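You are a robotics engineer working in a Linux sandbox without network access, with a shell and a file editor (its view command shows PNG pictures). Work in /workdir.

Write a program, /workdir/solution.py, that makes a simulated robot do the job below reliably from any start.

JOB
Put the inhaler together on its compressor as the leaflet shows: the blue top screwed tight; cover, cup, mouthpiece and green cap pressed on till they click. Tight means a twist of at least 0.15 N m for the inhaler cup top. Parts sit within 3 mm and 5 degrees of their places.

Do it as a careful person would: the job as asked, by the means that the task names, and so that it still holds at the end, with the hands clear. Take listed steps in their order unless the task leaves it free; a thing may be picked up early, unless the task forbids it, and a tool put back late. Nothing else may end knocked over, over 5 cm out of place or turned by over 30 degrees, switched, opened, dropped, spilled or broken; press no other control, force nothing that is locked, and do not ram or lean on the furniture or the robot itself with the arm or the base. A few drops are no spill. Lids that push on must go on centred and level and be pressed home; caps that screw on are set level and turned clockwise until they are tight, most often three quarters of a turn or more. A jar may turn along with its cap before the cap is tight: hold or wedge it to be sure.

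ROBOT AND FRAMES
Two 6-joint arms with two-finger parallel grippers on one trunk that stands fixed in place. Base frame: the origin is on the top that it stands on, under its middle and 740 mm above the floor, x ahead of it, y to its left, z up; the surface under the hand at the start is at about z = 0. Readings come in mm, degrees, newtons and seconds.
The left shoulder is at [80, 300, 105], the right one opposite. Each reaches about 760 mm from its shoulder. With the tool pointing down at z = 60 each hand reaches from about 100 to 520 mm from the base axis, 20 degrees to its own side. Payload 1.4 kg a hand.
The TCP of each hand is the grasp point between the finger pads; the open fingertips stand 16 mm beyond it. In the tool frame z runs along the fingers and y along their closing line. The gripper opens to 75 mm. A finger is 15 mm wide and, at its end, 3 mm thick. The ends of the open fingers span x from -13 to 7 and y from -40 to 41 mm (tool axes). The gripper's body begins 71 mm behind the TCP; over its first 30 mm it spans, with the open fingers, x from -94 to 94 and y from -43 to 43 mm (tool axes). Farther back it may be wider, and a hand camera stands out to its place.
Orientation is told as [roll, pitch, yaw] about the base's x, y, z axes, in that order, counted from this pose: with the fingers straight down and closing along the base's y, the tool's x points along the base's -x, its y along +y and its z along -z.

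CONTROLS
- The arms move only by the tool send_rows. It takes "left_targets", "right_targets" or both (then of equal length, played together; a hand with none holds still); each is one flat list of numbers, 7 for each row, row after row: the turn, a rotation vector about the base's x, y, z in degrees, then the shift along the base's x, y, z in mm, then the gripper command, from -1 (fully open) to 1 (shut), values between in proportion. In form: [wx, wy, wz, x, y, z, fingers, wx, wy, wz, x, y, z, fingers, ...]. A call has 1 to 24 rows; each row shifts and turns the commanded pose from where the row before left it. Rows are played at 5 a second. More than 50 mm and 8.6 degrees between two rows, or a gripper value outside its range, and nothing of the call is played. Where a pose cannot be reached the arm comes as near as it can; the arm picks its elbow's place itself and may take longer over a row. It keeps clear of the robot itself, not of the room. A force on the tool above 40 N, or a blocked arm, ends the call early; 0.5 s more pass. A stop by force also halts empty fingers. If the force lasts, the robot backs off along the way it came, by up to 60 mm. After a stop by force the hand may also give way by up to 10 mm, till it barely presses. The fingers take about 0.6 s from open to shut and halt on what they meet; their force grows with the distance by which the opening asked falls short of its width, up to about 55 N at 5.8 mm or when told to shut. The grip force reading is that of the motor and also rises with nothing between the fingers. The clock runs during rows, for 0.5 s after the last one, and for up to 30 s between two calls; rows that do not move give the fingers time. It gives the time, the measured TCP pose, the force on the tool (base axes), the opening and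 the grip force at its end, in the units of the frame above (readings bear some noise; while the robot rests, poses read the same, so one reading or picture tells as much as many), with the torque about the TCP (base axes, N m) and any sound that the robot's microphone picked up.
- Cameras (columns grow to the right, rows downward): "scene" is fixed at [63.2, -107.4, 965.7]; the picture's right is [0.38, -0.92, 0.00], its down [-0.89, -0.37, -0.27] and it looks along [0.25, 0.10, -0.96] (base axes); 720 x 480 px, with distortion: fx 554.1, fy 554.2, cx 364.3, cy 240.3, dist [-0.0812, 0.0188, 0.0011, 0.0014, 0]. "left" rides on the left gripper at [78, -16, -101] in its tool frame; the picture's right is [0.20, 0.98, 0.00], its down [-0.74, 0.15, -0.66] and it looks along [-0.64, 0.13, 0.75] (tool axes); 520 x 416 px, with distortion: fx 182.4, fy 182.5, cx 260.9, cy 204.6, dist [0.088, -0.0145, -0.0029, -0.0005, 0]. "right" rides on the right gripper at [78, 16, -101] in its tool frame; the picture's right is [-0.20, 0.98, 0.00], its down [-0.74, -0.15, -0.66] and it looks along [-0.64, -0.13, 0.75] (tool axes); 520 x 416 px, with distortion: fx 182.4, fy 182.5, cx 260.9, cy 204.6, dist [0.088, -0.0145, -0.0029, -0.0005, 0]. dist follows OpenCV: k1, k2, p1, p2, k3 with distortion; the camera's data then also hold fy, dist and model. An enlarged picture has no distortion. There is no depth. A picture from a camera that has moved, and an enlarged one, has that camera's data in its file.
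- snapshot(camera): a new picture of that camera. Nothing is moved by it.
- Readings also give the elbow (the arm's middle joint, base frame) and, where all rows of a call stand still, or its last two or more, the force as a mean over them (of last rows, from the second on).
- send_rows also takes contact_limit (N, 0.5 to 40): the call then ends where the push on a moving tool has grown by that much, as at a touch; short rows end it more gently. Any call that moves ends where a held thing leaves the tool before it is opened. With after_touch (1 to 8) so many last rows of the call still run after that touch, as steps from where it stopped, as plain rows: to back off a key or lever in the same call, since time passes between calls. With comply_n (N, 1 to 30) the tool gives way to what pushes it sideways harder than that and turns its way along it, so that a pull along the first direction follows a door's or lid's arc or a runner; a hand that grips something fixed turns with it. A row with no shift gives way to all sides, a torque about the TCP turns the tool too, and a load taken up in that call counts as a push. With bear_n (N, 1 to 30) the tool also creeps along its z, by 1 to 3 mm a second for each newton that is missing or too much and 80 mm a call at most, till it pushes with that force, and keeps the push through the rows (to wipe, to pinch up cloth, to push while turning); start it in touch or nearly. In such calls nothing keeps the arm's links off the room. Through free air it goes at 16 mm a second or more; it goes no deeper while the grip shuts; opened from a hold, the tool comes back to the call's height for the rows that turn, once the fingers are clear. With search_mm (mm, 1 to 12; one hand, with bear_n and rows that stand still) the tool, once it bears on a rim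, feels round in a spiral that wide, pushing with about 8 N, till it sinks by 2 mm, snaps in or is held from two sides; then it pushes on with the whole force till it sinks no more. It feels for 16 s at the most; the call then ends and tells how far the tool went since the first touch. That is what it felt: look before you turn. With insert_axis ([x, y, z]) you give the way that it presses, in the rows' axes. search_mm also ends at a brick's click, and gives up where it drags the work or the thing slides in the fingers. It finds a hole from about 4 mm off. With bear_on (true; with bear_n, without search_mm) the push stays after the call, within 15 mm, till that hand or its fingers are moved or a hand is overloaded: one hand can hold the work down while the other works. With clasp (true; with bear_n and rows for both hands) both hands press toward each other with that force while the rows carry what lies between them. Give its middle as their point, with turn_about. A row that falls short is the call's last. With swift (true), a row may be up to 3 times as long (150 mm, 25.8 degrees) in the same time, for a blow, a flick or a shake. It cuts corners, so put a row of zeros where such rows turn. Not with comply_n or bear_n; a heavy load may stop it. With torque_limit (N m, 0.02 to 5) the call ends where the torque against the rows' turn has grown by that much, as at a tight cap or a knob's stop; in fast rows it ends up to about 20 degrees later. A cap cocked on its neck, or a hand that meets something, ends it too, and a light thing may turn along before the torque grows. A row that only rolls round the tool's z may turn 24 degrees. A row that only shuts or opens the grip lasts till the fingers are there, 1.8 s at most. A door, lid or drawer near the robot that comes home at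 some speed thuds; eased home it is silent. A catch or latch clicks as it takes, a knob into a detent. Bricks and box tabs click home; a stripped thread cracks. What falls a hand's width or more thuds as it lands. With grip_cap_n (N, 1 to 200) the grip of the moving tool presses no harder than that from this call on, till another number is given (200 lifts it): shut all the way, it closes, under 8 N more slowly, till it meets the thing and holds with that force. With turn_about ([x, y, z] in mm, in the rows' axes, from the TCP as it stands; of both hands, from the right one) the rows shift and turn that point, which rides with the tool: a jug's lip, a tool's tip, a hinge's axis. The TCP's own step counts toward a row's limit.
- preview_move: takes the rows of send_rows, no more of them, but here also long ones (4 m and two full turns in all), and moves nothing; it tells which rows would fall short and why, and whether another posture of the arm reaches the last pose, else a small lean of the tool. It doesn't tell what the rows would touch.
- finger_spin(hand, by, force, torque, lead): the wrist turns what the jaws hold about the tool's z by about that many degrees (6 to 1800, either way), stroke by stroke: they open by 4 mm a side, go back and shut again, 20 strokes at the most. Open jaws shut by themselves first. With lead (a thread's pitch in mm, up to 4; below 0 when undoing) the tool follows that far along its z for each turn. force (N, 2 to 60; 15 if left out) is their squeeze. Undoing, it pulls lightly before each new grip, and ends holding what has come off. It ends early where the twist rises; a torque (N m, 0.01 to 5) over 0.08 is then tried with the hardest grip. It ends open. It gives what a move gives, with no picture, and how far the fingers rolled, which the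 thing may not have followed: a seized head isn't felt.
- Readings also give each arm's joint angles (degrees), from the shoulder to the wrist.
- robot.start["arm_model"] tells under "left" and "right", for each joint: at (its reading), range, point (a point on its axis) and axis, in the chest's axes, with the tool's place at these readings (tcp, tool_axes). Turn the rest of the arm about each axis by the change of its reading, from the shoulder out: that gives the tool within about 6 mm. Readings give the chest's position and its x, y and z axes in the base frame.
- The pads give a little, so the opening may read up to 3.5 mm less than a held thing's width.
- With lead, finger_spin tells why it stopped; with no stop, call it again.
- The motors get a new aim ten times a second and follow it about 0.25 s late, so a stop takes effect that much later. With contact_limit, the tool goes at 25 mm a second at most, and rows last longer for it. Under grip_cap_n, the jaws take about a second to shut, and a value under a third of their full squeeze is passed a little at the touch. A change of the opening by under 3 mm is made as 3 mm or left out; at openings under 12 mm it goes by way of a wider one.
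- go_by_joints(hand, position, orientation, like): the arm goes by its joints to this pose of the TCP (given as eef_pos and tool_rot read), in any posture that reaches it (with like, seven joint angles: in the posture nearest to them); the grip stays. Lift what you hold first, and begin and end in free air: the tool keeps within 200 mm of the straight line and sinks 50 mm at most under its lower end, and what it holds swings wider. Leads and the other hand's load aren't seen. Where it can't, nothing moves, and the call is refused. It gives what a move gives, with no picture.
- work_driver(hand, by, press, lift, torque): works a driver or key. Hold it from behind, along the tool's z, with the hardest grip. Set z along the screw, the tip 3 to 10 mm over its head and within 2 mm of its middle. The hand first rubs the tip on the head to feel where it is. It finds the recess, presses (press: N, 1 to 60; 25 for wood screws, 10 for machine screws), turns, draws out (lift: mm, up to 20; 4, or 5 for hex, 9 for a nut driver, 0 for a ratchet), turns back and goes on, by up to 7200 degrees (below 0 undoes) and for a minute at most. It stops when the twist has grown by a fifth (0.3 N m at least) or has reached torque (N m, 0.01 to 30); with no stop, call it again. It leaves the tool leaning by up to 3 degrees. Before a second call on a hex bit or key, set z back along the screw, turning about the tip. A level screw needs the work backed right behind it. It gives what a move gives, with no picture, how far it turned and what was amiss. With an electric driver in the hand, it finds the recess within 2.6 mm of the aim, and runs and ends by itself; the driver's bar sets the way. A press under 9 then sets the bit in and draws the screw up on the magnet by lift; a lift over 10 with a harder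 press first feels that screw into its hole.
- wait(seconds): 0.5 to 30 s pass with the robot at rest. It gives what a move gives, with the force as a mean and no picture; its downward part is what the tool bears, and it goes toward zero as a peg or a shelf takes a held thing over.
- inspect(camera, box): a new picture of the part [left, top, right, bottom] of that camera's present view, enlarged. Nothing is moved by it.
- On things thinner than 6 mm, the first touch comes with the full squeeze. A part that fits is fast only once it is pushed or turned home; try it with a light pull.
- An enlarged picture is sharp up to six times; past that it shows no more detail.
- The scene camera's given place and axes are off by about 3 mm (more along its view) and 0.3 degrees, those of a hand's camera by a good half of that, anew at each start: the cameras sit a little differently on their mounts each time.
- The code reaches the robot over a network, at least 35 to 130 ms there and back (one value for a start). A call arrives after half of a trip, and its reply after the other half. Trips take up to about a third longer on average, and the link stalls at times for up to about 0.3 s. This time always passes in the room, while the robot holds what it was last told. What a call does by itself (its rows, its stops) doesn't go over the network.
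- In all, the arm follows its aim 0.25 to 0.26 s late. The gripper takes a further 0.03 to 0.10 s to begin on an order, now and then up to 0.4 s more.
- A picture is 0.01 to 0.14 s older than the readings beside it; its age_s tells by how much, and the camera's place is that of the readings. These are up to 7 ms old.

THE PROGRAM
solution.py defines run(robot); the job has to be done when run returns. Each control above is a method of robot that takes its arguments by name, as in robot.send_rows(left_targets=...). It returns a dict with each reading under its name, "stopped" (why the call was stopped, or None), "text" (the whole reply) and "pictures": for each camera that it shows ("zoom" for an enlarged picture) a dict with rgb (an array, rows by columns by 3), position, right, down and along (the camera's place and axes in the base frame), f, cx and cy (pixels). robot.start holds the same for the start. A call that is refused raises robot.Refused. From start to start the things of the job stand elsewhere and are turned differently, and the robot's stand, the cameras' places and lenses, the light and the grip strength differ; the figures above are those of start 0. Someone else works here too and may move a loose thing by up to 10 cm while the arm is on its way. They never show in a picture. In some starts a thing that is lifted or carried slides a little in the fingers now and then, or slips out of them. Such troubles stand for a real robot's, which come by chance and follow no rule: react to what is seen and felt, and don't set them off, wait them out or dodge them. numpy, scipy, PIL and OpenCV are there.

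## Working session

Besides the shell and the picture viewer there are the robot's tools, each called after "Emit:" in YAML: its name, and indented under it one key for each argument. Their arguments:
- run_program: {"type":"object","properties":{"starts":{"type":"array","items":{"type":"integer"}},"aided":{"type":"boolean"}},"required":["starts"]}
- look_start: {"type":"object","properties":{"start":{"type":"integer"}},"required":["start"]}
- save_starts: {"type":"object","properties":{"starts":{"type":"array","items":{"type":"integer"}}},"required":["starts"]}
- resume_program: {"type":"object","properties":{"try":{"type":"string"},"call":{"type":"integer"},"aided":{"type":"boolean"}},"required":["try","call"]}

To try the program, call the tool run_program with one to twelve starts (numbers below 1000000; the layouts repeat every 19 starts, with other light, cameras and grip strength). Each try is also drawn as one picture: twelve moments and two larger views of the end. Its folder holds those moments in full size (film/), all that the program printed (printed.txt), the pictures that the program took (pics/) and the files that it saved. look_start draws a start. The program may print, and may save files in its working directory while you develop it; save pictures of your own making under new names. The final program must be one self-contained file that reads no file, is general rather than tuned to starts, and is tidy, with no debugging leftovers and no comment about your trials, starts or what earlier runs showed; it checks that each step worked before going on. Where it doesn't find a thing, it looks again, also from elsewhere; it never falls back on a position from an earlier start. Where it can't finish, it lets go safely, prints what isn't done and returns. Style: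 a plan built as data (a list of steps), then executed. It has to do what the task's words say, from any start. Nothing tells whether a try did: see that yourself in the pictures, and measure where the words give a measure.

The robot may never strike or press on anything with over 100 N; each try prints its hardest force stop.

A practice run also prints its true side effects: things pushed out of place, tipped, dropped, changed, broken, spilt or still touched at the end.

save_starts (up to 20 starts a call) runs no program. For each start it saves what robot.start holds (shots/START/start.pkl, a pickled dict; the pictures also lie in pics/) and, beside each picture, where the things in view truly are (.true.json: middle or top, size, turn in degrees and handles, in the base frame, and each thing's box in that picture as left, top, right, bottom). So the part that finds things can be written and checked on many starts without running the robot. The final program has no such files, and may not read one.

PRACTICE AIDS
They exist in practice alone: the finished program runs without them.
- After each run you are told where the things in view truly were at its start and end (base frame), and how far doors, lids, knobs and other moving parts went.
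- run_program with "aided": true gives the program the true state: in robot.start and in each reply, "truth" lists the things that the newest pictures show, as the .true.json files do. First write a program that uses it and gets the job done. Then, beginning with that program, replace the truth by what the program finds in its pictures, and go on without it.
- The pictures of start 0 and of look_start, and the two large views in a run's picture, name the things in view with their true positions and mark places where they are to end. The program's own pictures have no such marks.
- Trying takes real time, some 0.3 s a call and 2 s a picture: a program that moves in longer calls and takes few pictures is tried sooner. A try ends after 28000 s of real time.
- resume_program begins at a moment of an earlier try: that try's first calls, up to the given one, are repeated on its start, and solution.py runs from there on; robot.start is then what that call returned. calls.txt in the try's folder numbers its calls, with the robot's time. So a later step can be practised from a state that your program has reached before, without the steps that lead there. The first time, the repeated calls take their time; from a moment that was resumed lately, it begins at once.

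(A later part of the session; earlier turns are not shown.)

```bash
cd /workdir && cat src/plan.py src/debug.py
```

```text
# ---------------------------------------------------------------- planning holds and ways

STANDOFF, HOVER, FULL_PUSH = 42.0, 12.0, 24.0
FINGER_ENDS = np.array([(7.0, 0, 16), (-6.0, 0, 16)])
TURNS = pose(spin(2, np.arange(0, 360, 15.0)))


def dislike(value, needed, ample):
    """Nothing where a margin is ample, rising steeply to where it is just enough, and endless below that."""
    lack = np.clip((ample - value) / (ample - needed), 0, 1)
    return np.where(value < needed, np.inf, lack ** 2 + 3 * lack ** 8)


def pad_margin(points):
    """How far points in the tool's frame lie within the outline of the finger pads."""
    x, z = points[..., 0], points[..., 2]
    return np.min([7 - x, 16 - z, (x + 19 - 0.875 * z) / 1.33, z + 12], 0)


class Holds:
    """The ways to hold a part across its axis. tools[k, turn] are in the part's frame."""

    def __init__(self, part):
        found, stoutest = [], max(band[0] for band in part.bands)
        for (radius, low, high), lean in itertools.product(part.bands, range(-170, 181, 10)):
            R, wall = tool_axes(0, lean), np.outer(np.arange(low + 0.5, high - 0.5, 0.5), UP)
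            for height in np.arange(low - 12, high + 16, max(1.0, (high - low) / 12)):
                tcps = corners(np.arange(-14, 15.0), [0], [height])
                touch = np.clip((pad_margin((wall - tcps[:, None]) @ R) - 0.5) / 4, 0, 1).sum(1) * 0.5
                beyond = ((tcps[:, None] + FINGER_ENDS @ R.T)[..., 0] * np.sign(lean)).max(1)
                touch *= (beyond < 0.73 * stoutest) | (abs(R[0, 2]) < 0.6)
                k = np.argmax(np.minimum(touch, 13) - 0.12 * np.abs(tcps[:, 0] + 3 * R[0, 0]))
                if touch[k] > 1.5:
                    found.append((pose(R, tcps[k]), 2 * radius, 1.5 * dislike(touch[k], 0.5, 12.0)))
        for s, beyond in itertools.product((1, -1) if part.length else (), (0.45 * stoutest, 0.7 * stoutest)):
            found.append((pose(axes((1, 0, 0), (0, s, 0)), (beyond - 16, 0, part.length / 2)), part.length, 1.0))
        tools, self.widths, costs = map(np.array, zip(*found))
        self.tools, self.costs = TURNS @ tools[:, None], costs[:, None]
        for opened, needed in ((0.0, -0.3), (part.play, 1.5)):
            middles = hand_middles("left", self.tools[:, :1] if part.round else self.tools, self.widths[:, None] + opened)
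            room = (part.shape.depth(middles) - HAND_BALLS["left"][:, 3]).min(-1)
            self.costs = self.costs + np.where(room < needed, np.inf, np.zeros(len(TURNS)))
            if opened and not part.round:
                self.costs += dislike(room, needed - 1, 4.5)


HOLDS = functools.lru_cache(None)(lambda name: Holds(PARTS[name]))


def robot_room(arm, points):
    """Distance from points to the robot's pole, its feet and its other arm."""
    other = arm.rig.arms[OTHER[arm.hand]]
    T, joints, _ = chain(other.hand, other.q)
    rods = [(np.zeros(3), UP * 1000, 30), (np.zeros(3), UP, 55), *((foot * (1, 1, 0), foot, 45) for foot in FOOT.values()),
            (joints[1], joints[2], 48), (joints[2], joints[3], 48), (joints[3], joints[4], 45),
            (joints[4], apply(T, (-35, 0, -70)), 62), (apply(T, (-20, 0, -70)), apply(T, (0, 0, -10)), 45),
            (joints[4], apply(T, (88, 0, -105)), 38)]
    return np.min([off_segment(points, a, b) - radius for a, b, radius in rods], 0)


def clearance(world, arm, q, width, skip=()):
    """The room left round the fingertips and round the rest of the arm, for many postures."""
    T, joints, _ = chain(arm.hand, q + arm.error[:6])
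    hand, links = hand_middles(arm.hand, T, width) + arm.error[6:], LINK_BALLS[6:, :6] @ joints
    radii = np.r_[HAND_BALLS[arm.hand][:, 3], LINK_BALLS[6:, 6]]
    room = world.room(np.concatenate([hand, links], -2), skip) - radii
    own = np.minimum(robot_room(arm, hand[:, FINGERTIPS - 2:]), off_segment(hand[:, FINGERTIPS - 2:], joints[:, None, 1], joints[:, None, 2]) - 45)
    own = np.concatenate([own, robot_room(arm, links[:, 3:]) - 10], 1) - np.r_[radii[FINGERTIPS - 2:-8], radii[-5:]]
    return room[:, :FINGERTIPS].min(1), np.minimum(room[:, FINGERTIPS:].min(1), own.min(1) - 8)


def strain(world, arm, name, P, among=True, seated=False):
    """How awkward each hold is for a part at pose P; endless where the arm can't take it."""
    part, holds = PARTS[name], HOLDS(name)
    tools = P @ holds.tools
    slope = np.abs(tools[..., 2, 1])
    cost = np.where(among & (slope < 0.45) & (tools[..., 2, 2] < 0.1), holds.costs + 8 * slope ** 2, np.inf)

    def add(judge):
        live = np.isfinite(cost)
        if live.any():
            cost[live] += judge(tools[live], np.broadcast_to(holds.widths[:, None], live.shape)[live])

    def reach(T, _):
        q = arm.joints_at(T)
        ends = backed(T, STANDOFF), shifted(T, UP * (part.sink + HOVER if seated else 25.0))
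        spare = np.min([joint_room(q)] + [joint_room(arm.joints_at(end)) + 2 for end in ends], 0)
        toll = dislike(spare, 2.5, 14.0) + 0.3 * dislike(q[:, 2], 30.0, 70.0) + 0.4 * (1 + T[:, 2, 2])
        if seated and part.clicks:
            lead = lead_for(arm.hand, q, -UP * FULL_PUSH)
            toll += dislike(joint_room(q + lead), -6.0, 8.0) + np.abs(lead).max(1) / 40
        return toll

    def room(opened, back, needed):
        def judge(T, width):
            tips, rest = clearance(world, arm, arm.joints_at(backed(T, back)), width + opened, (name,))
            return (dislike(tips, needed, needed + 6.0) + dislike(rest, 2.5, 24.0)) / 2
        return judge

    for judge in (reach, room(part.play, 0.0, -0.5), room(0.0, 0.0, -0.5), room(part.play, STANDOFF / 2, 1.5),
                  room(part.play, STANDOFF, 1.5)):
        add(judge)
    return np.max([np.roll(cost, k, 1) for k in range(1 + seated * part.stroke // 15)], 0)


def free_spots(world, name, count=4):
    """Roomy, flat places for setting a part down on its way."""
    grid = corners(np.arange(170.0, 430.0, 10.0), np.arange(-260.0, 261.0, 10.0), [0]).reshape(26, 53, 3)
    room = np.min([np.minimum(SHAPES[n].depth(apply(inv(T), grid + UP * 20)), 90) for n, T in world.places.items()
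                   if n not in (name, "board", "plates")], 0)
    score = np.where(np.abs(world.inside_board(grid)) > PARTS[name].shape.radius + 8, room, 0)
    spots = [grid[i, j] for value, i, j in peaks(score - 0.06 * np.abs(grid[..., 1]), count, 9) if value > 35]
    return [spot + UP * world.level(spot) for spot in spots]


Move = namedtuple("Move", "arm hold width pick place goal final cost")


def plan_move(world, arms, name, set_aside=False, stop_cost=3.0):
    """The first move of the best series that takes a part to its seat, if need be by way of the table."""
    part, holds = PARTS[name], HOLDS(name)

    def strains(P, **options):
        return np.array([strain(world, arm, name, P, **options) for arm in arms])

    def merged(cost):
        return cost.min(-1, keepdims=True) if part.round else cost

    holder = next((a for a, arm in enumerate(arms) if arm.held), None)
    if holder is None:
        stations, tables = [world.places[name]], [strains(world.places[name])]
    else:
        stations, tables = [arms[holder].tool @ arms[holder].held.grip], [np.full((len(arms), *holds.costs.shape), np.inf)]
        tables[0][holder][arms[holder].held.hold] = 0.0
    stations.append(world.seat(name))
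    tables.append(strains(stations[1], seated=True))
    direct = (merged(tables[0]) + merged(tables[1])).min()
    if set_aside or direct > tables[0].min() + tables[1].min() + stop_cost or not np.isfinite(direct):
        among = np.isfinite(merged(tables[0]).min(0)) | np.isfinite(merged(tables[1]).min(0))
        for spot, (R, height, steady) in itertools.product(free_spots(world, name), part.rests):
            for yaw in range(0, 360 * bool(steady), 360 if part.round and R[2, 2] > 0.99 else 45):
                P = pose(spin(2, yaw) @ R, spot + UP * height)
                stations.append(shifted(P, (spot - apply(P, part.shape.centre)) * (1, 1, 0)))
                tables.append(strains(stations[-1], among=among))
    flat = np.array([merged(table).ravel() for table in tables])
    legs = np.array([(row + flat).min(1) for row in flat]) + stop_cost
    left, following = dijkstra(np.where(np.isfinite(legs), legs, 0), indices=1, return_predecessors=True)
    to = 2 + np.argmin(np.r_[legs[0, 2:], np.inf]) if set_aside else following[0]
    if not 0 < to < len(stations) or not np.isfinite(legs[0, to]):
        raise Setback(f"no way to take the {name} to its place")
    a, k, both = np.unravel_index(np.argmin(flat[0] + flat[to]), merged(tables[0]).shape)
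    first, last = (tables[s][a, k].argmin() if part.round else both for s in (0, to))
    pick, place = stations[0] @ holds.tools[k, first], stations[to] @ holds.tools[k, last]
    return Move(arms[a], (k, first), holds.widths[k], pick, place, place @ inv(pick) @ stations[0], to == 1, left[0])


def plan_strokes(world, arms, name, band):
    """The arm and its tool poses for the widest clockwise stroke that turns a part on its seat."""
    holds, P = HOLDS(name), world.seat(name)
    among = np.isclose(holds.widths, 2 * band[0])[:, None]
    best = (-np.inf,)
    for arm in arms:
        cost = strain(world, arm, name, P, among)
        worst = cost
        for steps in range(1, 14):
            worst = np.maximum(worst, np.roll(cost, steps, 1))
            k, first = np.unravel_index(np.argmin(worst), worst.shape)
            best = max(best, (0.35 * steps - worst[k, first], arm, P @ holds.tools[k, first], 15.0 * steps), key=lambda b: b[0])
    if len(best) == 1:
        raise Setback(f"no way to turn the {name}")
    return best[1:]


def route(world, arm, goal, wanted=22.0):
    """Corners of a way through free air to a posture, with whatever the hand holds."""
    start, skip = arm.q, (arm.held.name,) if arm.held else ()
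    weights = np.array([1.3, 1.2, 1.0, 0.7, 0.6, 0.4])

    def room(q):
        tips, rest = clearance(world, arm, q, arm.width if not arm.held else arm.held.width, skip)
        if arm.held:
            T = arm.tool_at(q) @ arm.held.grip
            points = PARTS[arm.held.name].points[::4] @ np.swapaxes(T[:, :3, :3], 1, 2) + T[:, None, :3, 3]
            tips = np.minimum(tips, world.room(points, skip).min(1))
        return np.min([tips, rest, arm.tool_at(q)[:, 2, 3] - 75], 0)

    ends = np.array([start, goal])
    end_room, end_places = room(ends), arm.tool_at(ends)[:, :3, 3]

    def free(q):
        away = np.linalg.norm(arm.tool_at(q)[:, None, :3, 3] - end_places, axis=-1)
        return room(q) >= np.minimum(wanted, (end_room - 3.0 + wanted / 60 * np.maximum(away - 8, 0)).min(1))

    rng = np.random.default_rng(1)
    nodes = start + (goal - start) * rng.choice([0, 0, 0.25, 0.5, 0.75, 1, 1], (500, 1))
    nodes = nodes + rng.normal(size=nodes.shape) * rng.choice([6, 14, 28], (500, 1)) - (0, 8, 4, 4, 0, 0)
    nodes = np.vstack([arm.joints_at(shifted(arm.tool_at(ends), UP * rise)) for rise in (30, 60, 100)] + [nodes])
    nodes = np.clip(nodes, JOINT_LOW + 3, JOINT_HIGH - 3)
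    nodes = np.vstack([ends, nodes[free(nodes)][:160]])
    lengths = np.linalg.norm((nodes[:, None] - nodes) * weights, axis=-1) + 12.0
    checked = set()
    for _ in range(400):
        _, following = dijkstra(lengths, indices=1, return_predecessors=True)
        path = [0]
        while path[-1] > 1 or len(path) == 1:
            path.append(following[path[-1]])
        if path[-1] < 0:
            break
        for a, b in zip(path, path[1:]):
            if (a, b) not in checked and not free(np.linspace(nodes[a], nodes[b], int(lengths[a, b] / 1.5))).all():
                lengths[a, b] = lengths[b, a] = 0
                break
            checked.add((a, b))
        else:
            return nodes[path[1:]]
    if wanted > 5:
        return route(world, arm, goal, wanted / 2)
    raise Setback(f"no free way for the {arm.hand} arm")


# ================================================================ development only
import pickle, time, traceback
np.set_printoptions(precision=1, suppress=True, linewidth=200)
LOG = open('log.txt', 'w'); T0 = time.time(); STATE = dict(n=0, tag='', truth={}, fits=[], rig=None)
KEY={'compressor':'compr','filter':'felt','cover':'cover','cup':'medic','cone':'cone','top':'cup top','mouthpiece':'mouth','cap':'valve','board':'board','leaflet':'leaflet'}
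def log(*a):
    print(f"[{STATE['rig'].readings['t'] if STATE['rig'] else 0:6.1f}]", *a, file=LOG, flush=True)
def true_of(name):
    for k, o in STATE['truth'].items():
        if KEY[name] in k: return f"{name} true {o['centre']} yaw {o['yaw']} tilt {o['tilt']} z {o['foot_top_z']}"
_call = Rig.call
def call(self, control, **kw):
    STATE['rig'] = self
    r = _call(self, control, **kw)
    STATE['text'] = r['text'] if control == 'send_rows' else STATE.get('text')
    for o in r.get('truth') or (): STATE['truth'][o['name']] = o
    if r.get('heard') or r.get('stopped'):
        log('   >>', control, r.get('stopped'), r.get('heard'))
    return r
Rig.call = call
def overlay(view, things, name, text=''):
    sc = 1.0 if view.f[0] > 400 else 1.5
    im = cv2.resize(view.rgb[..., ::-1], None, fx=sc, fy=sc, interpolation=cv2.INTER_CUBIC).copy()
    for shape, T in things:
        e = visible_edges(view, shape, T, [(s, P) for s, P in things if s is not shape])
        for p, k in zip((view.project(e[:, :3]) + 0.5) * sc - 0.5, e[:, 9]):
            cv2.circle(im, tuple(np.round(p * 16).astype(int)), 14, [(0,0,255),(0,255,0),(255,0,255),(0,255,255)][int(k)], -1, cv2.LINE_AA, 4)
    if view.eye[2] < 400: im = im[::-1, ::-1].copy()
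    STATE['n'] += 1
    for col, th in (((0,0,0),3), ((255,255,255),1)): cv2.putText(im, f"{STATE['n']} {name} {text}", (3, 18), 0, .6, col, th, cv2.LINE_AA)
    cv2.imwrite(f"ov{STATE['n']:03d}.jpg", im)
    return f"ov{STATE['n']:03d}"
def hook(owner, name, after):
    f = owner[name] if isinstance(owner, dict) else getattr(owner, name)
    def g(*a, **k):
        t = time.time(); r = f(*a, **k); after(r, time.time() - t, *a, **k); return r
    if isinstance(owner, dict): owner[name] = g
    else: setattr(owner, name, g)
_view = Eyes.view
def view_(self, *a, **k):
    STATE['view'] = v = _view(self, *a, **k); return v
Eyes.view = view_
def tilt(T): return angle(T[:3, 2], UP)
def a_rec(r, dt, view, world, name, spot, *a, **k):
    if r.T is None: return log(' recognise', name, 'nothing')
    log(' recognise', name, f'{r.score:.2f}', apply(r.T, PARTS[name].shape.centre), f'tilt {tilt(r.T):.0f} dir {bearing(r.T[:3,2]):.0f} {dt:.1f}s', overlay(view, [(SHAPES[name], r.T)], name, f'{r.score:.2f}'), true_of(name) or '')
hook(globals(), 'recognise', a_rec)
_fit = fit
def fit(items, *a, **k):
    r = _fit(items, *a, **k); STATE['fit'] = (r, items); return r
def fit_pics(tag):
    r, items = STATE['fit']; views = []
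    for it in items:
        if not any(it[0] is v for v in views): views.append(it[0])
    return ' '.join(overlay(v, [(s, r.move @ T) for w, s, T, _ in items if w is v], tag, f'{r.support:.2f}') for v in views)
def a_cor(ok, dt, self, arm, items, others, pivot, noise, sign=-1):
    res = STATE['fit'][0]; tag = 'above' if sign > 0 else 'wide' if noise[0] > 1 else 'close'
    log(' ', tag, arm.hand[0], 'ok' if ok else 'FAIL', f'sup {res.support:.2f} n {res.count:.0f}', apply(res.move, pivot) - pivot, turn_of(res.move[:3, :3]), 'err', arm.error, fit_pics(tag))
hook(Eyes, 'correct', a_cor)
def a_grip(r, dt, self, arm, view=None):
    res, items = STATE['fit']; T = items[0][2]; R = arm.tool[:3, :3]
    log('  grip', arm.held.name, f'sup {res.support:.2f} n {res.count:.0f}', (apply(res.move, T[:3, 3]) - T[:3, 3]) @ R, turn_of(res.move[:3, :3]) @ R, 'op', arm.read('opening'), arm.read('finger_force'), fit_pics('grip') if view is None or res.support < .4 else '')
hook(Eyes, 'check_grip', a_grip)
def a_plan(m, dt, world, arms, name, **k):
    G = HOLDS(name).tools[m.hold[0], 0]
    log('plan', name, m.arm.hand, 'final' if m.final else f'via {m.goal[:3,3]} tilt {tilt(m.goal):.0f}', f'cost {m.cost:.1f} w {m.width} alpha {math.degrees(math.atan2(G[0,2], -G[2,2])):.0f} h {G[2,3]:.0f} q', m.arm.joints_at(m.pick).round().astype(int), m.arm.joints_at(m.place).round().astype(int), f'{dt:.1f}s')
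hook(globals(), 'plan_move', a_plan)
hook(globals(), 'route', lambda r, dt, *a, **k: log(' route', len(r), f'{dt:.1f}s') if dt > 2 else None)
def a_seat(_, dt, self, arm, name):
    h = arm.tool @ arm.held.grip; seat = self.world.seat(name)
    log('seat', name, 'miss', h[:3, 3] - seat[:3, 3], f'tilt {angle(h[:3,2], seat[:3,2]):.1f}', f'yaw {wrap(bearing(h[:3,0]) - bearing(seat[:3,0])):.1f}' if name == 'mouthpiece' else '', true_of(name) or '')
hook(Eyes, 'sight_seat', a_seat)
def a_onseat(r, dt, self, view, name):
    seat = self.world.seat(name)
    if r.T is None: return log('onseat', name, 'none', overlay(view, [(SHAPES[name], seat)], 'onseat'), true_of(name) or '')
    log('onseat', name, f'{r.score:.2f}', r.T[:3, 3] - seat[:3, 3], f'tilt {tilt(r.T):.1f} yaw {wrap(bearing(r.T[:3,0]) - bearing(seat[:3,0])):.1f}', overlay(view, [(SHAPES[name], r.T)], 'onseat', f'{r.score:.2f}'), true_of(name) or '')
hook(Eyes, 'find_on_seat', a_onseat)
hook(Eyes, 'find_compressor', lambda r, dt, self, *a: log('compressor', *((self.world.places['compressor'][:3, 3], round(bearing(self.world.places['compressor'][:3, 0]), 1), overlay(STATE['view'], [(SHAPES['compressor'], self.world.places['compressor'])], 'comp')) if 'compressor' in self.world.places else ('none',)), true_of('compressor') or ''))
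_si = Setback.__init__
def si(self, msg): _si(self, msg); log('SETBACK', msg, *([STATE['text'][:900].replace(chr(10), ' | ')] if 'short' in msg or 'stopped' in msg else []))
Setback.__init__ = si
hook(Job, 'stroke', lambda r, dt, self, arm, first, axis, sweep, **k: log('stroke', f'{7.5 * (len(r[1]) - 1)} twist {r[0]:.2f}', 'off', arm.tool[:3, 3] - arm.tool_at(r[1][-1])[:3, 3], 'F', np.array(arm.read('contact_force')), 'op', arm.read('opening'), arm.read('finger_force')))
_play = Arm.play
def play(self, aims, *a, **k):
    _play(self, aims, *a, **k)
    import sys
    if sys._getframe(1).f_code.co_name == 'press_on' or sys._getframe(2).f_code.co_name == 'insert':
        h = self.tool @ self.held.grip
        log('  push', sys._getframe(1).f_locals.get('force', '-'), h[:3, 3] - STATE['job'].world.seat(self.held.name)[:3, 3], 'F', np.array(self.read('contact_force')), 'op', self.read('opening'))
Arm.play = play
hook(Job, '__init__', lambda r, dt, self, robot: STATE.update(job=self))
_co = Job.carry_out
def co(self, name, action):
    if name == 'filter': pickle.dump(self.world.places, open('world.pkl', 'wb'))
    _co(self, name, action); log('DONE', name, f'real {time.time() - T0:.0f}')
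Job.carry_out = co
_run = run
_print = print
def print(*a, **k):
    if 'file' in k: _print(*a, **k)
    elif 'trying again' in str(a[0]): log(*a)
    else: log(*a); _print(*a)
def run(robot):
    try: _run(robot)
    except Exception: log(traceback.format_exc()); _print('CRASH', traceback.format_exc()[-150:])
```

Emit:
run_program:
  starts: [20,21,38]
  aided: true

```text
start 20: the program ran to its end; ended at 597 s after 343 calls; force stops 0; side effects: none; picture: runs/015_start20/film.png
truly, at the start (base frame, mm): inhaler compressor middle [385.0, -127.0, 49.0], turned -164.0 degrees; felt air filter middle [301.0, 12.0, 19.0], turned -45.0 degrees; mist jet cone middle [447.0, 13.0, 31.0], turned 7.0 degrees; air filter cover middle [229.0, 129.0, 21.0], turned -143.0 degrees; inhaler medicine cup middle [256.0, -292.0, 27.0], turned -2.0 degrees; inhaler cup top middle [446.0, -337.0, 29.0], turned -67.0 degrees; inhaler mouthpiece middle [374.0, -240.0, 20.0], turned 23.0 degrees; air valve cap middle [218.0, 202.0, 7.0], turned -61.0 degrees; blue work board middle [335.0, -103.0, 11.0], turned -92.0 degrees; inhaler leaflet middle [598.0, -125.0, 133.0], turned -91.0 degrees
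truly, at the end (base frame, mm): inhaler compressor middle [385.0, -126.0, 49.0], turned -164.0 degrees; air filter cover middle [429.0, -114.0, 89.0], turned -82.0 degrees; inhaler medicine cup middle [347.0, -138.0, 100.0], turned -87.0 degrees; inhaler cup top middle [347.0, -138.0, 136.0], turned -43.0 degrees; inhaler mouthpiece middle [374.0, -240.0, 21.0], turned 20.0 degrees; air valve cap middle [218.0, 202.0, 7.0], turned -61.0 degrees; blue work board middle [335.0, -103.0, 11.0], turned -92.0 degrees
truly, parts that move: left sliding door slides from 0 (shut) to 519 (open) mm: 519 at the start, 519 to 519 on the way, 519 at the end
CRASH ^^^^^^^
cv2.error: OpenCV(4.12.0) /io/opencv/modules/imgproc/src/imgwarp.cpp:1703: error: (-215:Assertion failed) !_map1.empty() in function 'remap'

start 21: the program ran to its end; ended at 252 s after 201 calls; force stops 0; side effects: nb cup is still touched; picture: runs/015_start21/film.png
truly, at the start (base frame, mm): inhaler compressor middle [408.0, 136.0, 49.0], turned 92.0 degrees; felt air filter middle [265.0, 87.0, 19.0], turned 27.0 degrees; mist jet cone middle [429.0, 14.0, 31.0], turned 126.0 degrees; air filter cover middle [447.0, 333.0, 21.0], turned -165.0 degrees; inhaler medicine cup middle [228.0, -117.0, 27.0], turned -14.0 degrees; inhaler cup top middle [429.0, -139.0, 29.0], turned 35.0 degrees; inhaler mouthpiece middle [324.0, 42.0, 20.0], turned -75.0 degrees; air valve cap middle [205.0, 408.0, 7.0], turned -35.0 degrees; blue work board middle [335.0, 93.0, 11.0], turned -88.0 degrees; inhaler leaflet middle [595.0, 97.0, 133.0], turned -90.0 degrees
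truly, at the end (base frame, mm): inhaler compressor middle [408.0, 136.0, 49.0], turned 92.0 degrees; mist jet cone middle [429.0, 14.0, 31.0], turned 126.0 degrees; air filter cover middle [410.0, 90.0, 89.0], turned 93.0 degrees; inhaler medicine cup middle [407.0, 177.0, 120.0], turned -162.0 degrees; inhaler cup top middle [429.0, -139.0, 29.0], turned 35.0 degrees; inhaler mouthpiece middle [324.0, 42.0, 21.0], turned -78.0 degrees; air valve cap middle [205.0, 408.0, 7.0], turned -35.0 degrees; blue work board middle [336.0, 93.0, 11.0], turned -88.0 degrees; inhaler leaflet middle [595.0, 97.0, 133.0], turned -90.0 degrees; left sliding door middle [800.0, 170.0, 295.0], slid to 519.0 (shut 0.0, open 519.0)
truly, parts that move: left sliding door slides from 0 (shut) to 519 (open) mm: 519 at the start, 519 to 519 on the way, 519 at the end
CRASH ^^^^^^^
cv2.error: OpenCV(4.12.0) /io/opencv/modules/imgproc/src/imgwarp.cpp:1703: error: (-215:Assertion failed) !_map1.empty() in function 'remap'

start 38: the program ran to its end; ended at 261 s after 201 calls; force stops 0; side effects: nb filter is still touched; picture: runs/015_start38/film.png
truly, at the start (base frame, mm): inhaler compressor middle [418.0, -25.0, 49.0], turned 89.0 degrees; felt air filter middle [185.0, 12.0, 9.0], turned -91.0 degrees; mist jet cone middle [352.0, 183.0, 31.0], turned -60.0 degrees; air filter cover middle [290.0, 127.0, 21.0], turned 45.0 degrees; inhaler medicine cup middle [286.0, -98.0, 27.0], turned -12.0 degrees; inhaler cup top middle [369.0, -220.0, 29.0], turned -138.0 degrees; inhaler mouthpiece middle [371.0, -152.0, 31.0], turned -94.0 degrees; air valve cap middle [265.0, 263.0, 15.0], turned 148.0 degrees; blue work board middle [335.0, 11.0, 11.0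], turned -94.0 degrees; inhaler leaflet middle [614.0, -44.0, 133.0], turned -88.0 degrees
truly, at the end (base frame, mm): inhaler compressor middle [418.0, -25.0, 49.0], turned 89.0 degrees; felt air filter middle [407.0, -68.0, 112.0], turned 29.0 degrees; mist jet cone middle [352.0, 183.0, 31.0], turned -60.0 degrees; air filter cover middle [290.0, 127.0, 21.0], turned 45.0 degrees; inhaler medicine cup middle [290.0, -98.0, 27.0], turned 10.0 degrees; inhaler cup top middle [369.0, -220.0, 29.0], turned -138.0 degrees; inhaler mouthpiece middle [371.0, -152.0, 31.0], turned -94.0 degrees; air valve cap middle [266.0, 263.0, 15.0], turned 148.0 degrees; blue work board middle [335.0, 11.0, 11.0], turned -94.0 degrees; inhaler leaflet middle [614.0, -44.0, 133.0], turned -88.0 degrees
truly, parts that move: left sliding door slides from 0 (shut) to 519 (open) mm: 519 at the start, 519 to 519 on the way, 519 at the end
CRASH ^^^^^^^
cv2.error: OpenCV(4.12.0) /io/opencv/modules/imgproc/src/imgwarp.cpp:1703: error: (-215:Assertion failed) !_map1.empty() in function 'remap'
```

```bash
cd /workdir && for s in 20 21 38; do echo == $s; tail -25 runs/015_start$s/log.txt | cut -c1-220; done
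```

```text
== 20
    _co(self, name, action); log('DONE', name, f'real {time.time() - T0:.0f}')
    ~~~^^^^^^^^^^^^^^^^^^^^
  File "solution.py", line 1820, in carry_out
    self.search("compressor", *([] if any(arm.held for arm in self.arms) else [name]))
    ~~~~~~~~~~~^^^^^^^^^^^^^^^^^^^^^^^^^^^^^^^^^^^^^^^^^^^^^^^^^^^^^^^^^^^^^^^^^^^^^^^
  File "solution.py", line 1637, in search
    self.eyes.survey(camera, missing())
    ~~~~~~~~~~~~~~~~^^^^^^^^^^^^^^^^^^^
  File "solution.py", line 1540, in survey
    wide = self.get_bearings(arm) if arm and "board" in world.places else self.view(camera)
           ~~~~~~~~~~~~~~~~~^^^^^
  File "solution.py", line 1455, in get_bearings
    self.balance(arm.hand, self.place(arm.hand, view))
    ~~~~~~~~~~~~^^^^^^^^^^^^^^^^^^^^^^^^^^^^^^^^^^^^^^
  File "solution.py", line 1425, in balance
    cast = colour_cast(view, self.world)
  File "solution.py", line 1029, in colour_cast
    colours = view.sample(view.project(points[view.sees(points)])[None])[0]
              ~~~~~~~~~~~^^^^^^^^^^^^^^^^^^^^^^^^^^^^^^^^^^^^^^^^^^^^^^^
  File "solution.py", line 244, in sample
    return cv2.remap(self.features, uv[..., 0], uv[..., 1], cv2.INTER_LINEAR, borderMode=cv2.BORDER_REPLICATE)
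           ~~~~~~~~~^^^^^^^^^^^^^^^^^^^^^^^^^^^^^^^^^^^^^^^^^^^^^^^^^^^^^^^^^^^^^^^^^^^^^^^^^^^^^^^^^^^^^^^^^^
cv2.error: OpenCV(4.12.0) /io/opencv/modules/imgproc/src/imgwarp.cpp:1703: error: (-215:Assertion failed) !_map1.empty() in function 'remap'


== 21
    self.eyes.sight_seat(arm, name)
    ~~~~~~~~~~~~~~~~~~~~^^^^^^^^^^^
  File "solution.py", line 1906, in g
    t = time.time(); r = f(*a, **k); after(r, time.time() - t, *a, **k); return r
                         ~^^^^^^^^^
  File "solution.py", line 1485, in sight_seat
    self.sight_assembly(arm, name, lambda: np.vstack([held(), around(self.world.seat(name)[:3, 3], 18)]))
    ~~~~~~~~~~~~~~~~~~~^^^^^^^^^^^^^^^^^^^^^^^^^^^^^^^^^^^^^^^^^^^^^^^^^^^^^^^^^^^^^^^^^^^^^^^^^^^^^^^^^^
  File "solution.py", line 1461, in sight_assembly
    views = [self.get_bearings(arm), self.view(arm.hand, points())]
             ~~~~~~~~~~~~~~~~~^^^^^
  File "solution.py", line 1455, in get_bearings
    self.balance(arm.hand, self.place(arm.hand, view))
    ~~~~~~~~~~~~^^^^^^^^^^^^^^^^^^^^^^^^^^^^^^^^^^^^^^
  File "solution.py", line 1425, in balance
    cast = colour_cast(view, self.world)
  File "solution.py", line 1029, in colour_cast
    colours = view.sample(view.project(points[view.sees(points)])[None])[0]
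              ~~~~~~~~~~~^^^^^^^^^^^^^^^^^^^^^^^^^^^^^^^^^^^^^^^^^^^^^^^
  File "solution.py", line 244, in sample
    return cv2.remap(self.features, uv[..., 0], uv[..., 1], cv2.INTER_LINEAR, borderMode=cv2.BORDER_REPLICATE)
           ~~~~~~~~~^^^^^^^^^^^^^^^^^^^^^^^^^^^^^^^^^^^^^^^^^^^^^^^^^^^^^^^^^^^^^^^^^^^^^^^^^^^^^^^^^^^^^^^^^^
cv2.error: OpenCV(4.12.0) /io/opencv/modules/imgproc/src/imgwarp.cpp:1703: error: (-215:Assertion failed) !_map1.empty() in function 'remap'


== 38
    self.eyes.sight_seat(arm, name)
    ~~~~~~~~~~~~~~~~~~~~^^^^^^^^^^^
  File "solution.py", line 1906, in g
    t = time.time(); r = f(*a, **k); after(r, time.time() - t, *a, **k); return r
                         ~^^^^^^^^^
  File "solution.py", line 1485, in sight_seat
    self.sight_assembly(arm, name, lambda: np.vstack([held(), around(self.world.seat(name)[:3, 3], 18)]))
    ~~~~~~~~~~~~~~~~~~~^^^^^^^^^^^^^^^^^^^^^^^^^^^^^^^^^^^^^^^^^^^^^^^^^^^^^^^^^^^^^^^^^^^^^^^^^^^^^^^^^^
  File "solution.py", line 1461, in sight_assembly
    views = [self.get_bearings(arm), self.view(arm.hand, points())]
             ~~~~~~~~~~~~~~~~~^^^^^
  File "solution.py", line 1455, in get_bearings
    self.balance(arm.hand, self.place(arm.hand, view))
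    ~~~~~~~~~~~~^^^^^^^^^^^^^^^^^^^^^^^^^^^^^^^^^^^^^^
  File "solution.py", line 1425, in balance
    cast = colour_cast(view, self.world)
  File "solution.py", line 1029, in colour_cast
    colours = view.sample(view.project(points[view.sees(points)])[None])[0]
              ~~~~~~~~~~~^^^^^^^^^^^^^^^^^^^^^^^^^^^^^^^^^^^^^^^^^^^^^^^
  File "solution.py", line 244, in sample
    return cv2.remap(self.features, uv[..., 0], uv[..., 1], cv2.INTER_LINEAR, borderMode=cv2.BORDER_REPLICATE)
           ~~~~~~~~~^^^^^^^^^^^^^^^^^^^^^^^^^^^^^^^^^^^^^^^^^^^^^^^^^^^^^^^^^^^^^^^^^^^^^^^^^^^^^^^^^^^^^^^^^^
cv2.error: OpenCV(4.12.0) /io/opencv/modules/imgproc/src/imgwarp.cpp:1703: error: (-215:Assertion failed) !_map1.empty() in function 'remap'
```

```bash
cd /workdir && cat src/vision.py
```

```text
# ---------------------------------------------------------------- pictures

def colour_features(rgb):
    """Log brightness, red-green and yellow-blue of each pixel."""
    v = np.log(np.asarray(rgb, np.float32) / 255.0 + 0.06)
    r, g, b = v[..., 0], v[..., 1], v[..., 2]
    return np.stack([(r + g + b) / 3, r - g, (r + g) / 2 - b], -1)


class View:
    """A picture with its camera. told is the pose that the robot gives, T the best known one."""

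    def __init__(self, pic, cast=np.zeros(3, np.float32)):
        self.rgb = pic["rgb"]
        R = np.column_stack([pic["right"], pic["down"], pic["along"]])
        self.told = pose(Rotation.from_matrix(R).as_matrix(), pic["position"])
        self.T = self.told.copy()
        self.f = np.array([pic["f"], pic.get("fy", pic["f"])], float)
        self.c = np.array([pic["cx"], pic["cy"]], float) - 0.5
        self.dist = None if pic.get("dist") is None else np.array(pic["dist"], float)
        self.size = np.array(self.rgb.shape[1::-1], float)
        self.features = cv2.GaussianBlur(colour_features(self.rgb), (0, 0), 0.7) - cast
        self.screens = []

    @property
    def eye(self):
        return self.T[:3, 3]

    def pixels(self, local):
        xy = local[..., :2] / np.maximum(local[..., 2:], 1.0)
        if self.dist is not None:
            k1, k2, p1, p2, k3 = self.dist
            x, y = np.clip(xy[..., 0], -2, 2), np.clip(xy[..., 1], -2, 2)
            r2 = np.minimum(x * x + y * y, 4.0)
            k = 1 + r2 * (k1 + r2 * (k2 + r2 * k3))
            xy = np.stack([x * k + 2 * p1 * x * y + p2 * (r2 + 2 * x * x),
                           y * k + p1 * (r2 + 2 * y * y) + 2 * p2 * x * y], -1)
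        return xy * self.f + self.c

    def project(self, points):
        return self.pixels(apply(inv(self.T), points))

    def shows(self, points, margin=4.0):
        local = apply(inv(self.T), points)
        uv = self.pixels(local)
        return (local[..., 2] > 25.0) & np.all((uv > margin) & (uv < self.size - 1 - margin), -1)

    def ray(self, uv):
        goal = (np.asarray(uv, float) - self.c) / self.f
        xy = goal.copy()
        for _ in range(12):
            xy = xy + goal - (self.pixels(np.concatenate([xy * 100, np.full(xy.shape[:-1] + (1,), 100.0)], -1))
                              - self.c) / self.f
        return np.concatenate([xy, np.ones(xy.shape[:-1] + (1,))], -1) @ self.T[:3, :3].T

    def on_level(self, uv, z):
        d = self.ray(uv)
        return self.eye + d * ((z - self.eye[2]) / d[..., 2:])

    def sample(self, uv):
        uv = np.asarray(uv, np.float32)
        return cv2.remap(self.features, uv[..., 0], uv[..., 1], cv2.INTER_LINEAR, borderMode=cv2.BORDER_REPLICATE)

    def sees(self, points, things=(), grown=0.0):
        """Which points lie in the picture, and neither behind the robot nor behind these things."""
        seen = self.shows(points)
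        for by, screens in ((grown, things), (grown + 1.0, self.screens)):
            for shape, T in screens:
                if seen.any() and not shape.clear:
                    back = inv(T)
                    seen[seen] = ~shape.hides(apply(back, self.eye), apply(back, points[seen]), by)
        return seen

    def box(self, points, most=6.0):
        """The part of the picture to enlarge so that it holds these points."""
        uv = np.clip(self.project(points), 0, self.size)
        half = self.size / 2 * np.clip((np.ptp(uv, axis=0) / self.size).max(), 1 / most, 0.9)
        middle = np.clip((uv.min(0) + uv.max(0)) / 2, half, self.size - half)
        return np.r_[middle - half, middle + half]


# ---------------------------------------------------------------- shapes
# A shape gives its edges as seen from an eye, one row each: point (3), tangent (3), way out (3), kind.
# The way out points away from the shape's own colour.

OUTLINE, CREASE, BRIGHTER_OUT, DARKER_OUT = range(4)


def edge_rows(points, tangents, outward, kind):
    points = np.atleast_2d(points)
    n = len(points)
    return np.column_stack([points, np.broadcast_to(tangents, (n, 3)), np.broadcast_to(outward, (n, 3)),
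                            np.broadcast_to(kind, n)])


def line_rows(a, b, outward, kind, step):
    a, b = np.asarray(a, float), np.asarray(b, float)
    n = max(1, int(round(np.linalg.norm(b - a) / step)))
    return edge_rows(a + np.outer((np.arange(n) + 0.5) / n, b - a), unit(b - a), outward, kind)


def ring(radius, step):
    a = np.linspace(0, 2 * math.pi, max(10, int(2 * math.pi * radius / step)), endpoint=False)
    zero = np.zeros_like(a)
    return np.column_stack([np.cos(a), np.sin(a), zero]), np.column_stack([-np.sin(a), np.cos(a), zero])


class Shape:
    centre, radius, colour, clear = np.zeros(3), 0.0, None, False
    pieces = ()  # sets of points whose convex hulls make up the shape

    def depth(self, points):
        """Signed distance to the surface, below zero inside."""
        raise NotImplementedError

    def edges(self, eye, step):
        return np.zeros((0, 10))

    def hides(self, eye, points, grown=0.0):
        """Which points lie behind the shape as seen from the eye."""
        d = eye - points
        length = np.linalg.norm(d, axis=1)
        d = d / length[:, None]
        along = np.einsum("ij,ij->i", self.centre - points, d)
        half2 = (self.radius + grown) ** 2 - np.sum((self.centre - points) ** 2, 1) + along ** 2
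        half = np.sqrt(np.maximum(half2, 0))
        at, end = np.maximum(along - half, 0.4), np.minimum(along + half, length)
        hidden = np.zeros(len(points), bool)
        live = np.flatnonzero((half2 > 0) & (at < end))
        while len(live):
            reach = self.depth(points[live] + d[live] * at[live, None]) - grown
            hidden[live] = reach < -0.2
            at[live] += np.maximum(reach, 0.4 + 0.03 * at[live] * (reach > -0.2) * (at[live] < 30))
            live = live[~hidden[live] & (at[live] < end[live])]
        return hidden


class Lathe(Shape):
    """A turned solid. The profile (r, z, sharp) runs up the outside, then down the inside."""

    def __init__(self, profile, colour=None, clear=False):
        self.profile = np.array([tuple(p) + (1,) * (3 - len(p)) for p in profile], float)
        self.colour, self.clear = colour, clear
        rz = self.profile[:, :2]
        self.low, self.high, self.wide = rz[:, 1].min(), rz[:, 1].max(), rz[:, 0].max()
        self.centre = np.array([0, 0, (self.low + self.high) / 2])
        self.radius = np.hypot(rz[:, 0], rz[:, 1] - self.centre[2]).max()
        self.spans = np.roll(rz, -1, 0) - rz
        self.normals = self.spans[:, ::-1] * (1, -1) / np.maximum(np.linalg.norm(self.spans, axis=1), 1e-9)[:, None]
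        outside = [ring(1.0, 0.5)[0] * r + UP * z for r, z in rz if r > 0]
        rising = np.diff(rz[rz[:, 0] > 0, 1]) > 0
        self.pieces = [np.vstack(pair) for pair, up in zip(zip(outside, outside[1:]), rising) if up]
        mask = np.zeros((int((self.high - self.low + 8) * 10), int((self.wide + 4) * 10)), np.uint8)
        cv2.fillPoly(mask, [np.round((rz + (0, 4 - self.low)) * 10).astype(np.int32)], 1)
        self.field = (cv2.distanceTransform(1 - mask, cv2.DIST_L2, 5)
                      - np.maximum(cv2.distanceTransform(mask, cv2.DIST_L2, 5) - 1, 0)) / 10

    def depth(self, points):
        r, z = np.hypot(points[..., 0], points[..., 1]), points[..., 2] - self.low + 4
        rows, cols = self.field.shape
        ri, zi = np.minimum(r, (cols - 1) / 10), np.clip(z, 0, (rows - 1) / 10)
        near = self.field[np.rint(zi * 10).astype(int), np.rint(ri * 10).astype(int)]
        far = np.hypot(np.maximum(r - self.wide, 0), np.maximum(np.abs(points[..., 2] - self.centre[2])
                                                                - (self.high - self.low) / 2, 0))
        return np.where(far > 0, np.maximum(near, far), near)

    def edges(self, eye, step):
        rows = [np.zeros((0, 10))]
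        far, way = math.hypot(eye[0], eye[1]), math.atan2(eye[1], eye[0])
        for i, (r, z, sharp) in enumerate(self.profile):
            before, after, span = self.normals[i - 1], self.normals[i], self.spans[i]
            if r > 0:
                out, tangent = ring(r, step)
                points = out * r + UP * z
                n0, n1 = out * before[0] + UP * before[1], out * after[0] + UP * after[1]
                sight = eye - points
                sight /= np.linalg.norm(sight, axis=1)[:, None]
                f0, f1 = np.sum(n0 * sight, 1), np.sum(n1 * sight, 1)
                convex = before[0] * after[1] - before[1] * after[0] > 0
                outline = (f0 * f1 < 0) & convex
                crease = (f0 > 0.05) & (f1 > 0.05) & (sharp > 0)
                keep = (outline | crease) & (sharp >= 0)
                rows.append(edge_rows(points, tangent, n0 + n1, np.where(outline, OUTLINE, CREASE))[keep])
            if abs(span[1]) > 0.8 and after[0] > 0 and far > 1e-6 and sharp >= 0:
                c = (after[0] * r + after[1] * (z - eye[2])) / (after[0] * far)
                if abs(c) < 1:
                    for a in (way + math.acos(c), way - math.acos(c)):
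                        out = np.array([math.cos(a), math.sin(a), 0.0])
                        rows.append(line_rows(out * r + UP * z, out * (r + span[0]) + UP * (z + span[1]),
                                              out * after[0] + UP * after[1], OUTLINE, step))
        return np.vstack(rows)


class Block(Shape):
    """A box with rounded edges."""

    def __init__(self, low, high, rounding, colour=None):
        low, high = np.array(low, float), np.array(high, float)
        self.centre, self.half, self.rounding = (low + high) / 2, (high - low) / 2 - rounding, rounding
        self.radius, self.colour = np.linalg.norm(self.half) + rounding, colour

    def depth(self, points):
        d = np.abs(points - self.centre) - self.half
        return np.linalg.norm(np.maximum(d, 0), axis=-1) + np.minimum(d.max(-1), 0) - self.rounding

    def edges(self, eye, step):
        rows = [np.zeros((0, 10))]
        for k in range(3):
            i, j = (k + 1) % 3, (k + 2) % 3
            for si, sj in ((1, 1), (1, -1), (-1, 1), (-1, -1)):
                middle, along = self.centre.copy(), np.eye(3)[k] * self.half[k]
                middle[[i, j]] += si * self.half[i], sj * self.half[j]
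                d = (eye - middle)[[i, j]]
                spread = math.acos(min(1.0, self.rounding / np.linalg.norm(d)))
                for a in (math.atan2(d[1], d[0]) + spread, math.atan2(d[1], d[0]) - spread):
                    n = np.zeros(3)
                    n[[i, j]] = math.cos(a), math.sin(a)
                    if n[i] * si >= 0 and n[j] * sj >= 0 and n[2] > -0.05:
                        on = middle + n * self.rounding
                        rows.append(line_rows(on - along, on + along, n, OUTLINE, step * 2))
        return np.vstack(rows)


class Print(Shape):
    """Flat markings: straight lines (a, b, way out, kind) and circles (middle, radius, kind) facing one way."""

    def __init__(self, facing, lines=(), circles=(), spacing=1.0):
        self.facing, self.lines, self.circles, self.spacing = np.array(facing, float), lines, circles, spacing

    def depth(self, points):
        return np.full(points.shape[:-1], 1e3)

    def hides(self, eye, points, grown=0.0):
        return np.zeros(len(points), bool)

    def edges(self, eye, step):
        rows = [line_rows(a, b, out, kind, step * self.spacing) for a, b, out, kind in self.lines]
        for middle, radius, kind in self.circles:
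            out, tangent = ring(radius, step)
            rows.append(edge_rows(middle + out * radius, tangent, out, kind))
        rows = np.vstack(rows)
        sight = eye - rows[:, :3]
        return rows[sight @ self.facing > 0.12 * np.linalg.norm(sight, axis=1)]


class Hull(Shape):
    """The convex solid round some corners."""

    def __init__(self, corners):
        self.corners = np.array(corners, float)
        self.planes = np.unique(ConvexHull(self.corners).equations.round(6), axis=0)
        self.centre = self.corners.mean(0)
        self.radius = np.linalg.norm(self.corners - self.centre, axis=1).max()

    def depth(self, points):
        return (points @ self.planes[:, :3].T + self.planes[:, 3]).max(-1)

    def hides(self, eye, points, grown=0.0):
        start = points @ self.planes[:, :3].T + self.planes[:, 3] - grown
        rate = (eye - points) @ self.planes[:, :3].T
        at = -start / np.where(np.abs(rate) < 1e-9, 1e-9, rate)
        return np.where(rate < 0, at, 0).max(1) < np.where(rate >= 0, at, 1).min(1).clip(max=1)


class Balls(Shape):
    """Spheres, one row each: middle and radius."""

    def __init__(self, balls):
        self.middles, self.radii = balls[:, :3], balls[:, 3]

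    def hides(self, eye, points, grown=0.0):
        far = np.linalg.norm(points - eye, axis=1)[:, None]
        along = (points - eye) / far @ (self.middles - eye).T
        off = np.sum((self.middles - eye) ** 2, 1) - along ** 2
        return ((off < (self.radii + grown) ** 2) & (along > 0) & (along < far)).any(1)


class Group(Shape):
    """Shapes, each with its own placing (which may also stretch it)."""

    def __init__(self, members, colour=None):
        self.members = [(m, np.eye(4)) if isinstance(m, Shape) else m for m in members]
        self.members = [(shape, M, np.linalg.inv(M)) for shape, M in self.members]
        self.colour = colour
        self.pieces = [apply(M, piece) for shape, M, _ in self.members for piece in shape.pieces]
        self.centre = apply(self.members[0][1], self.members[0][0].centre)
        self.radius = max(np.linalg.norm(apply(M, m.centre) - self.centre) + m.radius for m, M, _ in self.members)

    def depth(self, points):
        return np.min([shape.depth(apply(back, points)) for shape, _, back in self.members], 0)

    def hides(self, eye, points, grown=0.0):
        hidden = np.zeros(len(points), bool)
        for shape, _, back in self.members:
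            hidden |= shape.hides(apply(back, eye), apply(back, points), grown)
        return hidden

    def edges(self, eye, step):
        rows = []
        for shape, M, back in self.members:
            e = shape.edges(apply(back, eye), step)
            rows.append(np.column_stack([apply(M, e[:, :3]), e[:, 3:6] @ M[:3, :3].T, e[:, 6:9] @ back[:3, :3], e[:, 9]]))
        return np.vstack(rows)


# ---------------------------------------------------------------- fitting shapes to pictures

def visible_edges(view, shape, T, others=()):
    """The shape's edges that the view can show, in the world's frame."""
    eye = apply(inv(T), view.eye)
    step = float(np.clip(max(np.linalg.norm(eye), 110.0) / view.f[0] * 6.0, 1.0, 4.0))
    e = shape.edges(eye, step)
    e = e[view.sees(apply(T, e[:, :3]), others)]
    e = e[~shape.hides(eye, e[:, :3])]
    return np.column_stack([apply(T, e[:, :3]), e[:, 3:6] @ T[:3, :3].T, e[:, 6:9] @ T[:3, :3].T, e[:, 9]])


class Strips:
    """Edge strength along short lines across a shape's expected edges, and how a motion shifts those edges."""

    def __init__(self, view, shape, T, others, motions, pivot, reach):
        e = visible_edges(view, shape, T, others)
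        self.uv = view.project(e[:, :3])
        tangent = view.project(e[:, :3] + 0.2 * e[:, 3:6]) - self.uv
        length = np.linalg.norm(tangent, axis=1)
        keep = length > 0.25 * np.median(length) if len(e) else np.zeros(0, bool)
        e, self.uv, tangent = e[keep], self.uv[keep], tangent[keep] / length[keep, None]
        self.count = len(e)
        if not self.count:
            return
        points, kind = e[:, :3], e[:, 9]
        self.worth = np.where(kind == CREASE, 0.3, 1.0)
        normal = tangent[:, ::-1] * (1, -1)
        outward = np.sum((view.project(points + 0.2 * e[:, 6:9]) - self.uv) * normal, 1)
        self.normal = normal = normal * np.where(outward < 0, -1, 1)[:, None]
        moves = motions[:, None, :3] + np.cross(np.radians(motions[:, None, 3:]), points - pivot)
        self.slopes = np.sum((view.project(points + 0.01 * moves) - self.uv) * normal, -1).T * 100
        self.half = int(np.clip(reach * np.percentile(np.linalg.norm(self.slopes, axis=1), 90), 4, 70)) + 3
        across = np.arange(-self.half, self.half + 1)
        centre = self.uv[:, None] + normal[:, None] * across[:, None]
        a, b, c = (view.sample(centre + tangent[:, None] * t) for t in (-1.7, 0.0, 1.7))
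        colours = (a + b + c) / 3
        slope = np.gradient(colours, axis=1) * (1.0, 0.8, 0.8)
        self.raw = np.linalg.norm(slope, axis=-1)
        strength = np.maximum(self.raw - 0.7 * np.linalg.norm((c - a) * (1.0, 0.8, 0.8), axis=-1) / 3.4, 0)
        wanted = np.select([kind == BRIGHTER_OUT, kind == DARKER_OUT], [1, -1], 0)[:, None]
        strength *= (wanted * slope[..., 0] >= 0) & np.all((centre > 1) & (centre < view.size - 2), -1)
        peak = np.zeros_like(strength, bool)
        peak[:, 1:-1] = (self.raw[:, 1:-1] >= self.raw[:, :-2]) & (self.raw[:, 1:-1] > self.raw[:, 2:])
        floor = np.where(kind == CREASE, 0.016, 0.03)[:, None]
        self.score = peak * strength ** 2 / (strength ** 2 + floor ** 2)
        if shape.colour is not None:
            own = np.median(colours[:, max(0, self.half - 8):self.half - 2, 1:], (0, 1)) - shape.colour[:2]
            alike = likeness(colours, shape.colour + np.r_[np.clip(own, -shape.colour[2:], shape.colour[2:]), 0, 0])
            inner, outer = np.roll(alike, 2, 1), np.roll(alike, -2, 1)
            self.score *= np.select([kind[:, None] == OUTLINE, kind[:, None] == CREASE],
                                    [(0.2 + 0.8 * inner) * (1 - 0.2 * outer), 0.1 + 0.6 * inner * outer], 1.0)

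    def spread(self, width):
        out = self.score.copy()
        for k in range(1, int(2.5 * width) + 1):
            w = math.exp(-0.5 * (k / width) ** 2)
            np.maximum(out[:, k:], w * self.score[:, :-k], out=out[:, k:])
            np.maximum(out[:, :-k], w * self.score[:, k:], out=out[:, :-k])
        out[:, 0] = out[:, -1] = 0
        return out

    def total(self, table, steps):
        at = np.clip(np.rint(steps @ self.slopes.T).astype(int) + self.half, 0, 2 * self.half)
        return table[np.arange(self.count), at].sum(1)

    def nearest(self, expected, width):
        """Offset and weight of the best edge near the expected offset of each strip."""
        across = np.arange(-self.half, self.half + 1)
        near = self.score * np.exp(-0.5 * ((across - expected[:, None]) / width) ** 2)
        k = np.clip(near.argmax(1), 1, 2 * self.half - 1)
        i = np.arange(self.count)
        a, b, c = self.raw[i, k - 1], self.raw[i, k], self.raw[i, k + 1]
        return across[k] + np.clip(0.5 * (c - a) / np.maximum(2 * b - a - c, 1e-6), -0.6, 0.6), near[i, k]


def likeness(features, colour):
    """How much pixels look like a colour (red-green, yellow-blue, spread of each)."""
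    d = (features[..., 1:] - colour[:2]) / colour[2:]
    return 1 / (1 + np.sum(d * d, -1) ** 2)


def motions_of(shifts=(), turns=()):
    """The motions that a fit may use, each of its likely size: shifts in mm, turns in degrees."""
    return np.array([np.r_[v, 0, 0, 0] for v in shifts] + [np.r_[0, 0, 0, v] for v in turns], float)


Fit = namedtuple("Fit", "move support count spread")


def fit(items, motions, pivot, others=(), searches=2):
    """The rigid move that lays shapes on their edges. items: (view, shape, pose, weight)."""
    rng = np.random.default_rng(0)
    x = np.zeros(len(motions))

    def move_of(x):
        m = x @ motions
        return shifted(turned(np.eye(4), m[3:], pivot), m[:3])

    def strips_at(x, reach):
        M = move_of(x)
        out = []
        for view, shape, T, weight in items:
            screens = list(others) + [(s, M @ P) for v, s, P, _ in items if v is view and s is not shape]
            out.append((Strips(view, shape, M @ T, screens, motions, apply(M, pivot), reach), weight))
        return [(s, w) for s, w in out if s.count]

    for search in range(searches):
        size = 0.4 ** search
        strips = strips_at(x, 2.5 * size)
        if not strips:
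            break
        count = sum(s.count * w for s, w in strips)
        pool = np.vstack([np.zeros(len(x)), rng.normal(size=(1200, len(x))) * size])
        for narrow in (0.3, 0.2, 0.12, 0.07, 0.04, 0.02):
            scores = sum(w * s.total(s.spread(max(1.0, narrow * s.half * 0.45)), pool) for s, w in strips) / count
            best = pool[np.argsort(0.004 * np.sum((pool + x) ** 2, 1) - scores)[:40]]
            a, b, c = best[rng.integers(0, 40, (3, 500))]
            pool = np.vstack([best, a + 0.5 * (b - c) + rng.normal(size=a.shape) * narrow * size * 0.4])
        x = x + best[0]
    normal_matrix, support, count = np.eye(len(x)), 0.0, 0
    for widths in ((2.5, 2.0, 1.5), (1.5, 1.2, 1.2)):
        strips = strips_at(x, 0.0)
        step = np.zeros(len(x))
        for width in widths:
            normal_matrix, pull, support, count = np.eye(len(x)), -x, 0.0, 0
            for s, w in strips:
                offset, weight = s.nearest(s.slopes @ step, width)
                support, count = support + w * weight @ s.worth, count + w * s.worth.sum()
                weight = weight * w * 0.25
                normal_matrix = normal_matrix + s.slopes.T @ (s.slopes * weight[:, None])
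                pull = pull + s.slopes.T @ (offset * weight)
            step = np.linalg.solve(normal_matrix, pull)
        x = x + step
    return Fit(move_of(x), support / max(count, 1), count, motions.T @ np.linalg.solve(normal_matrix, motions))
```

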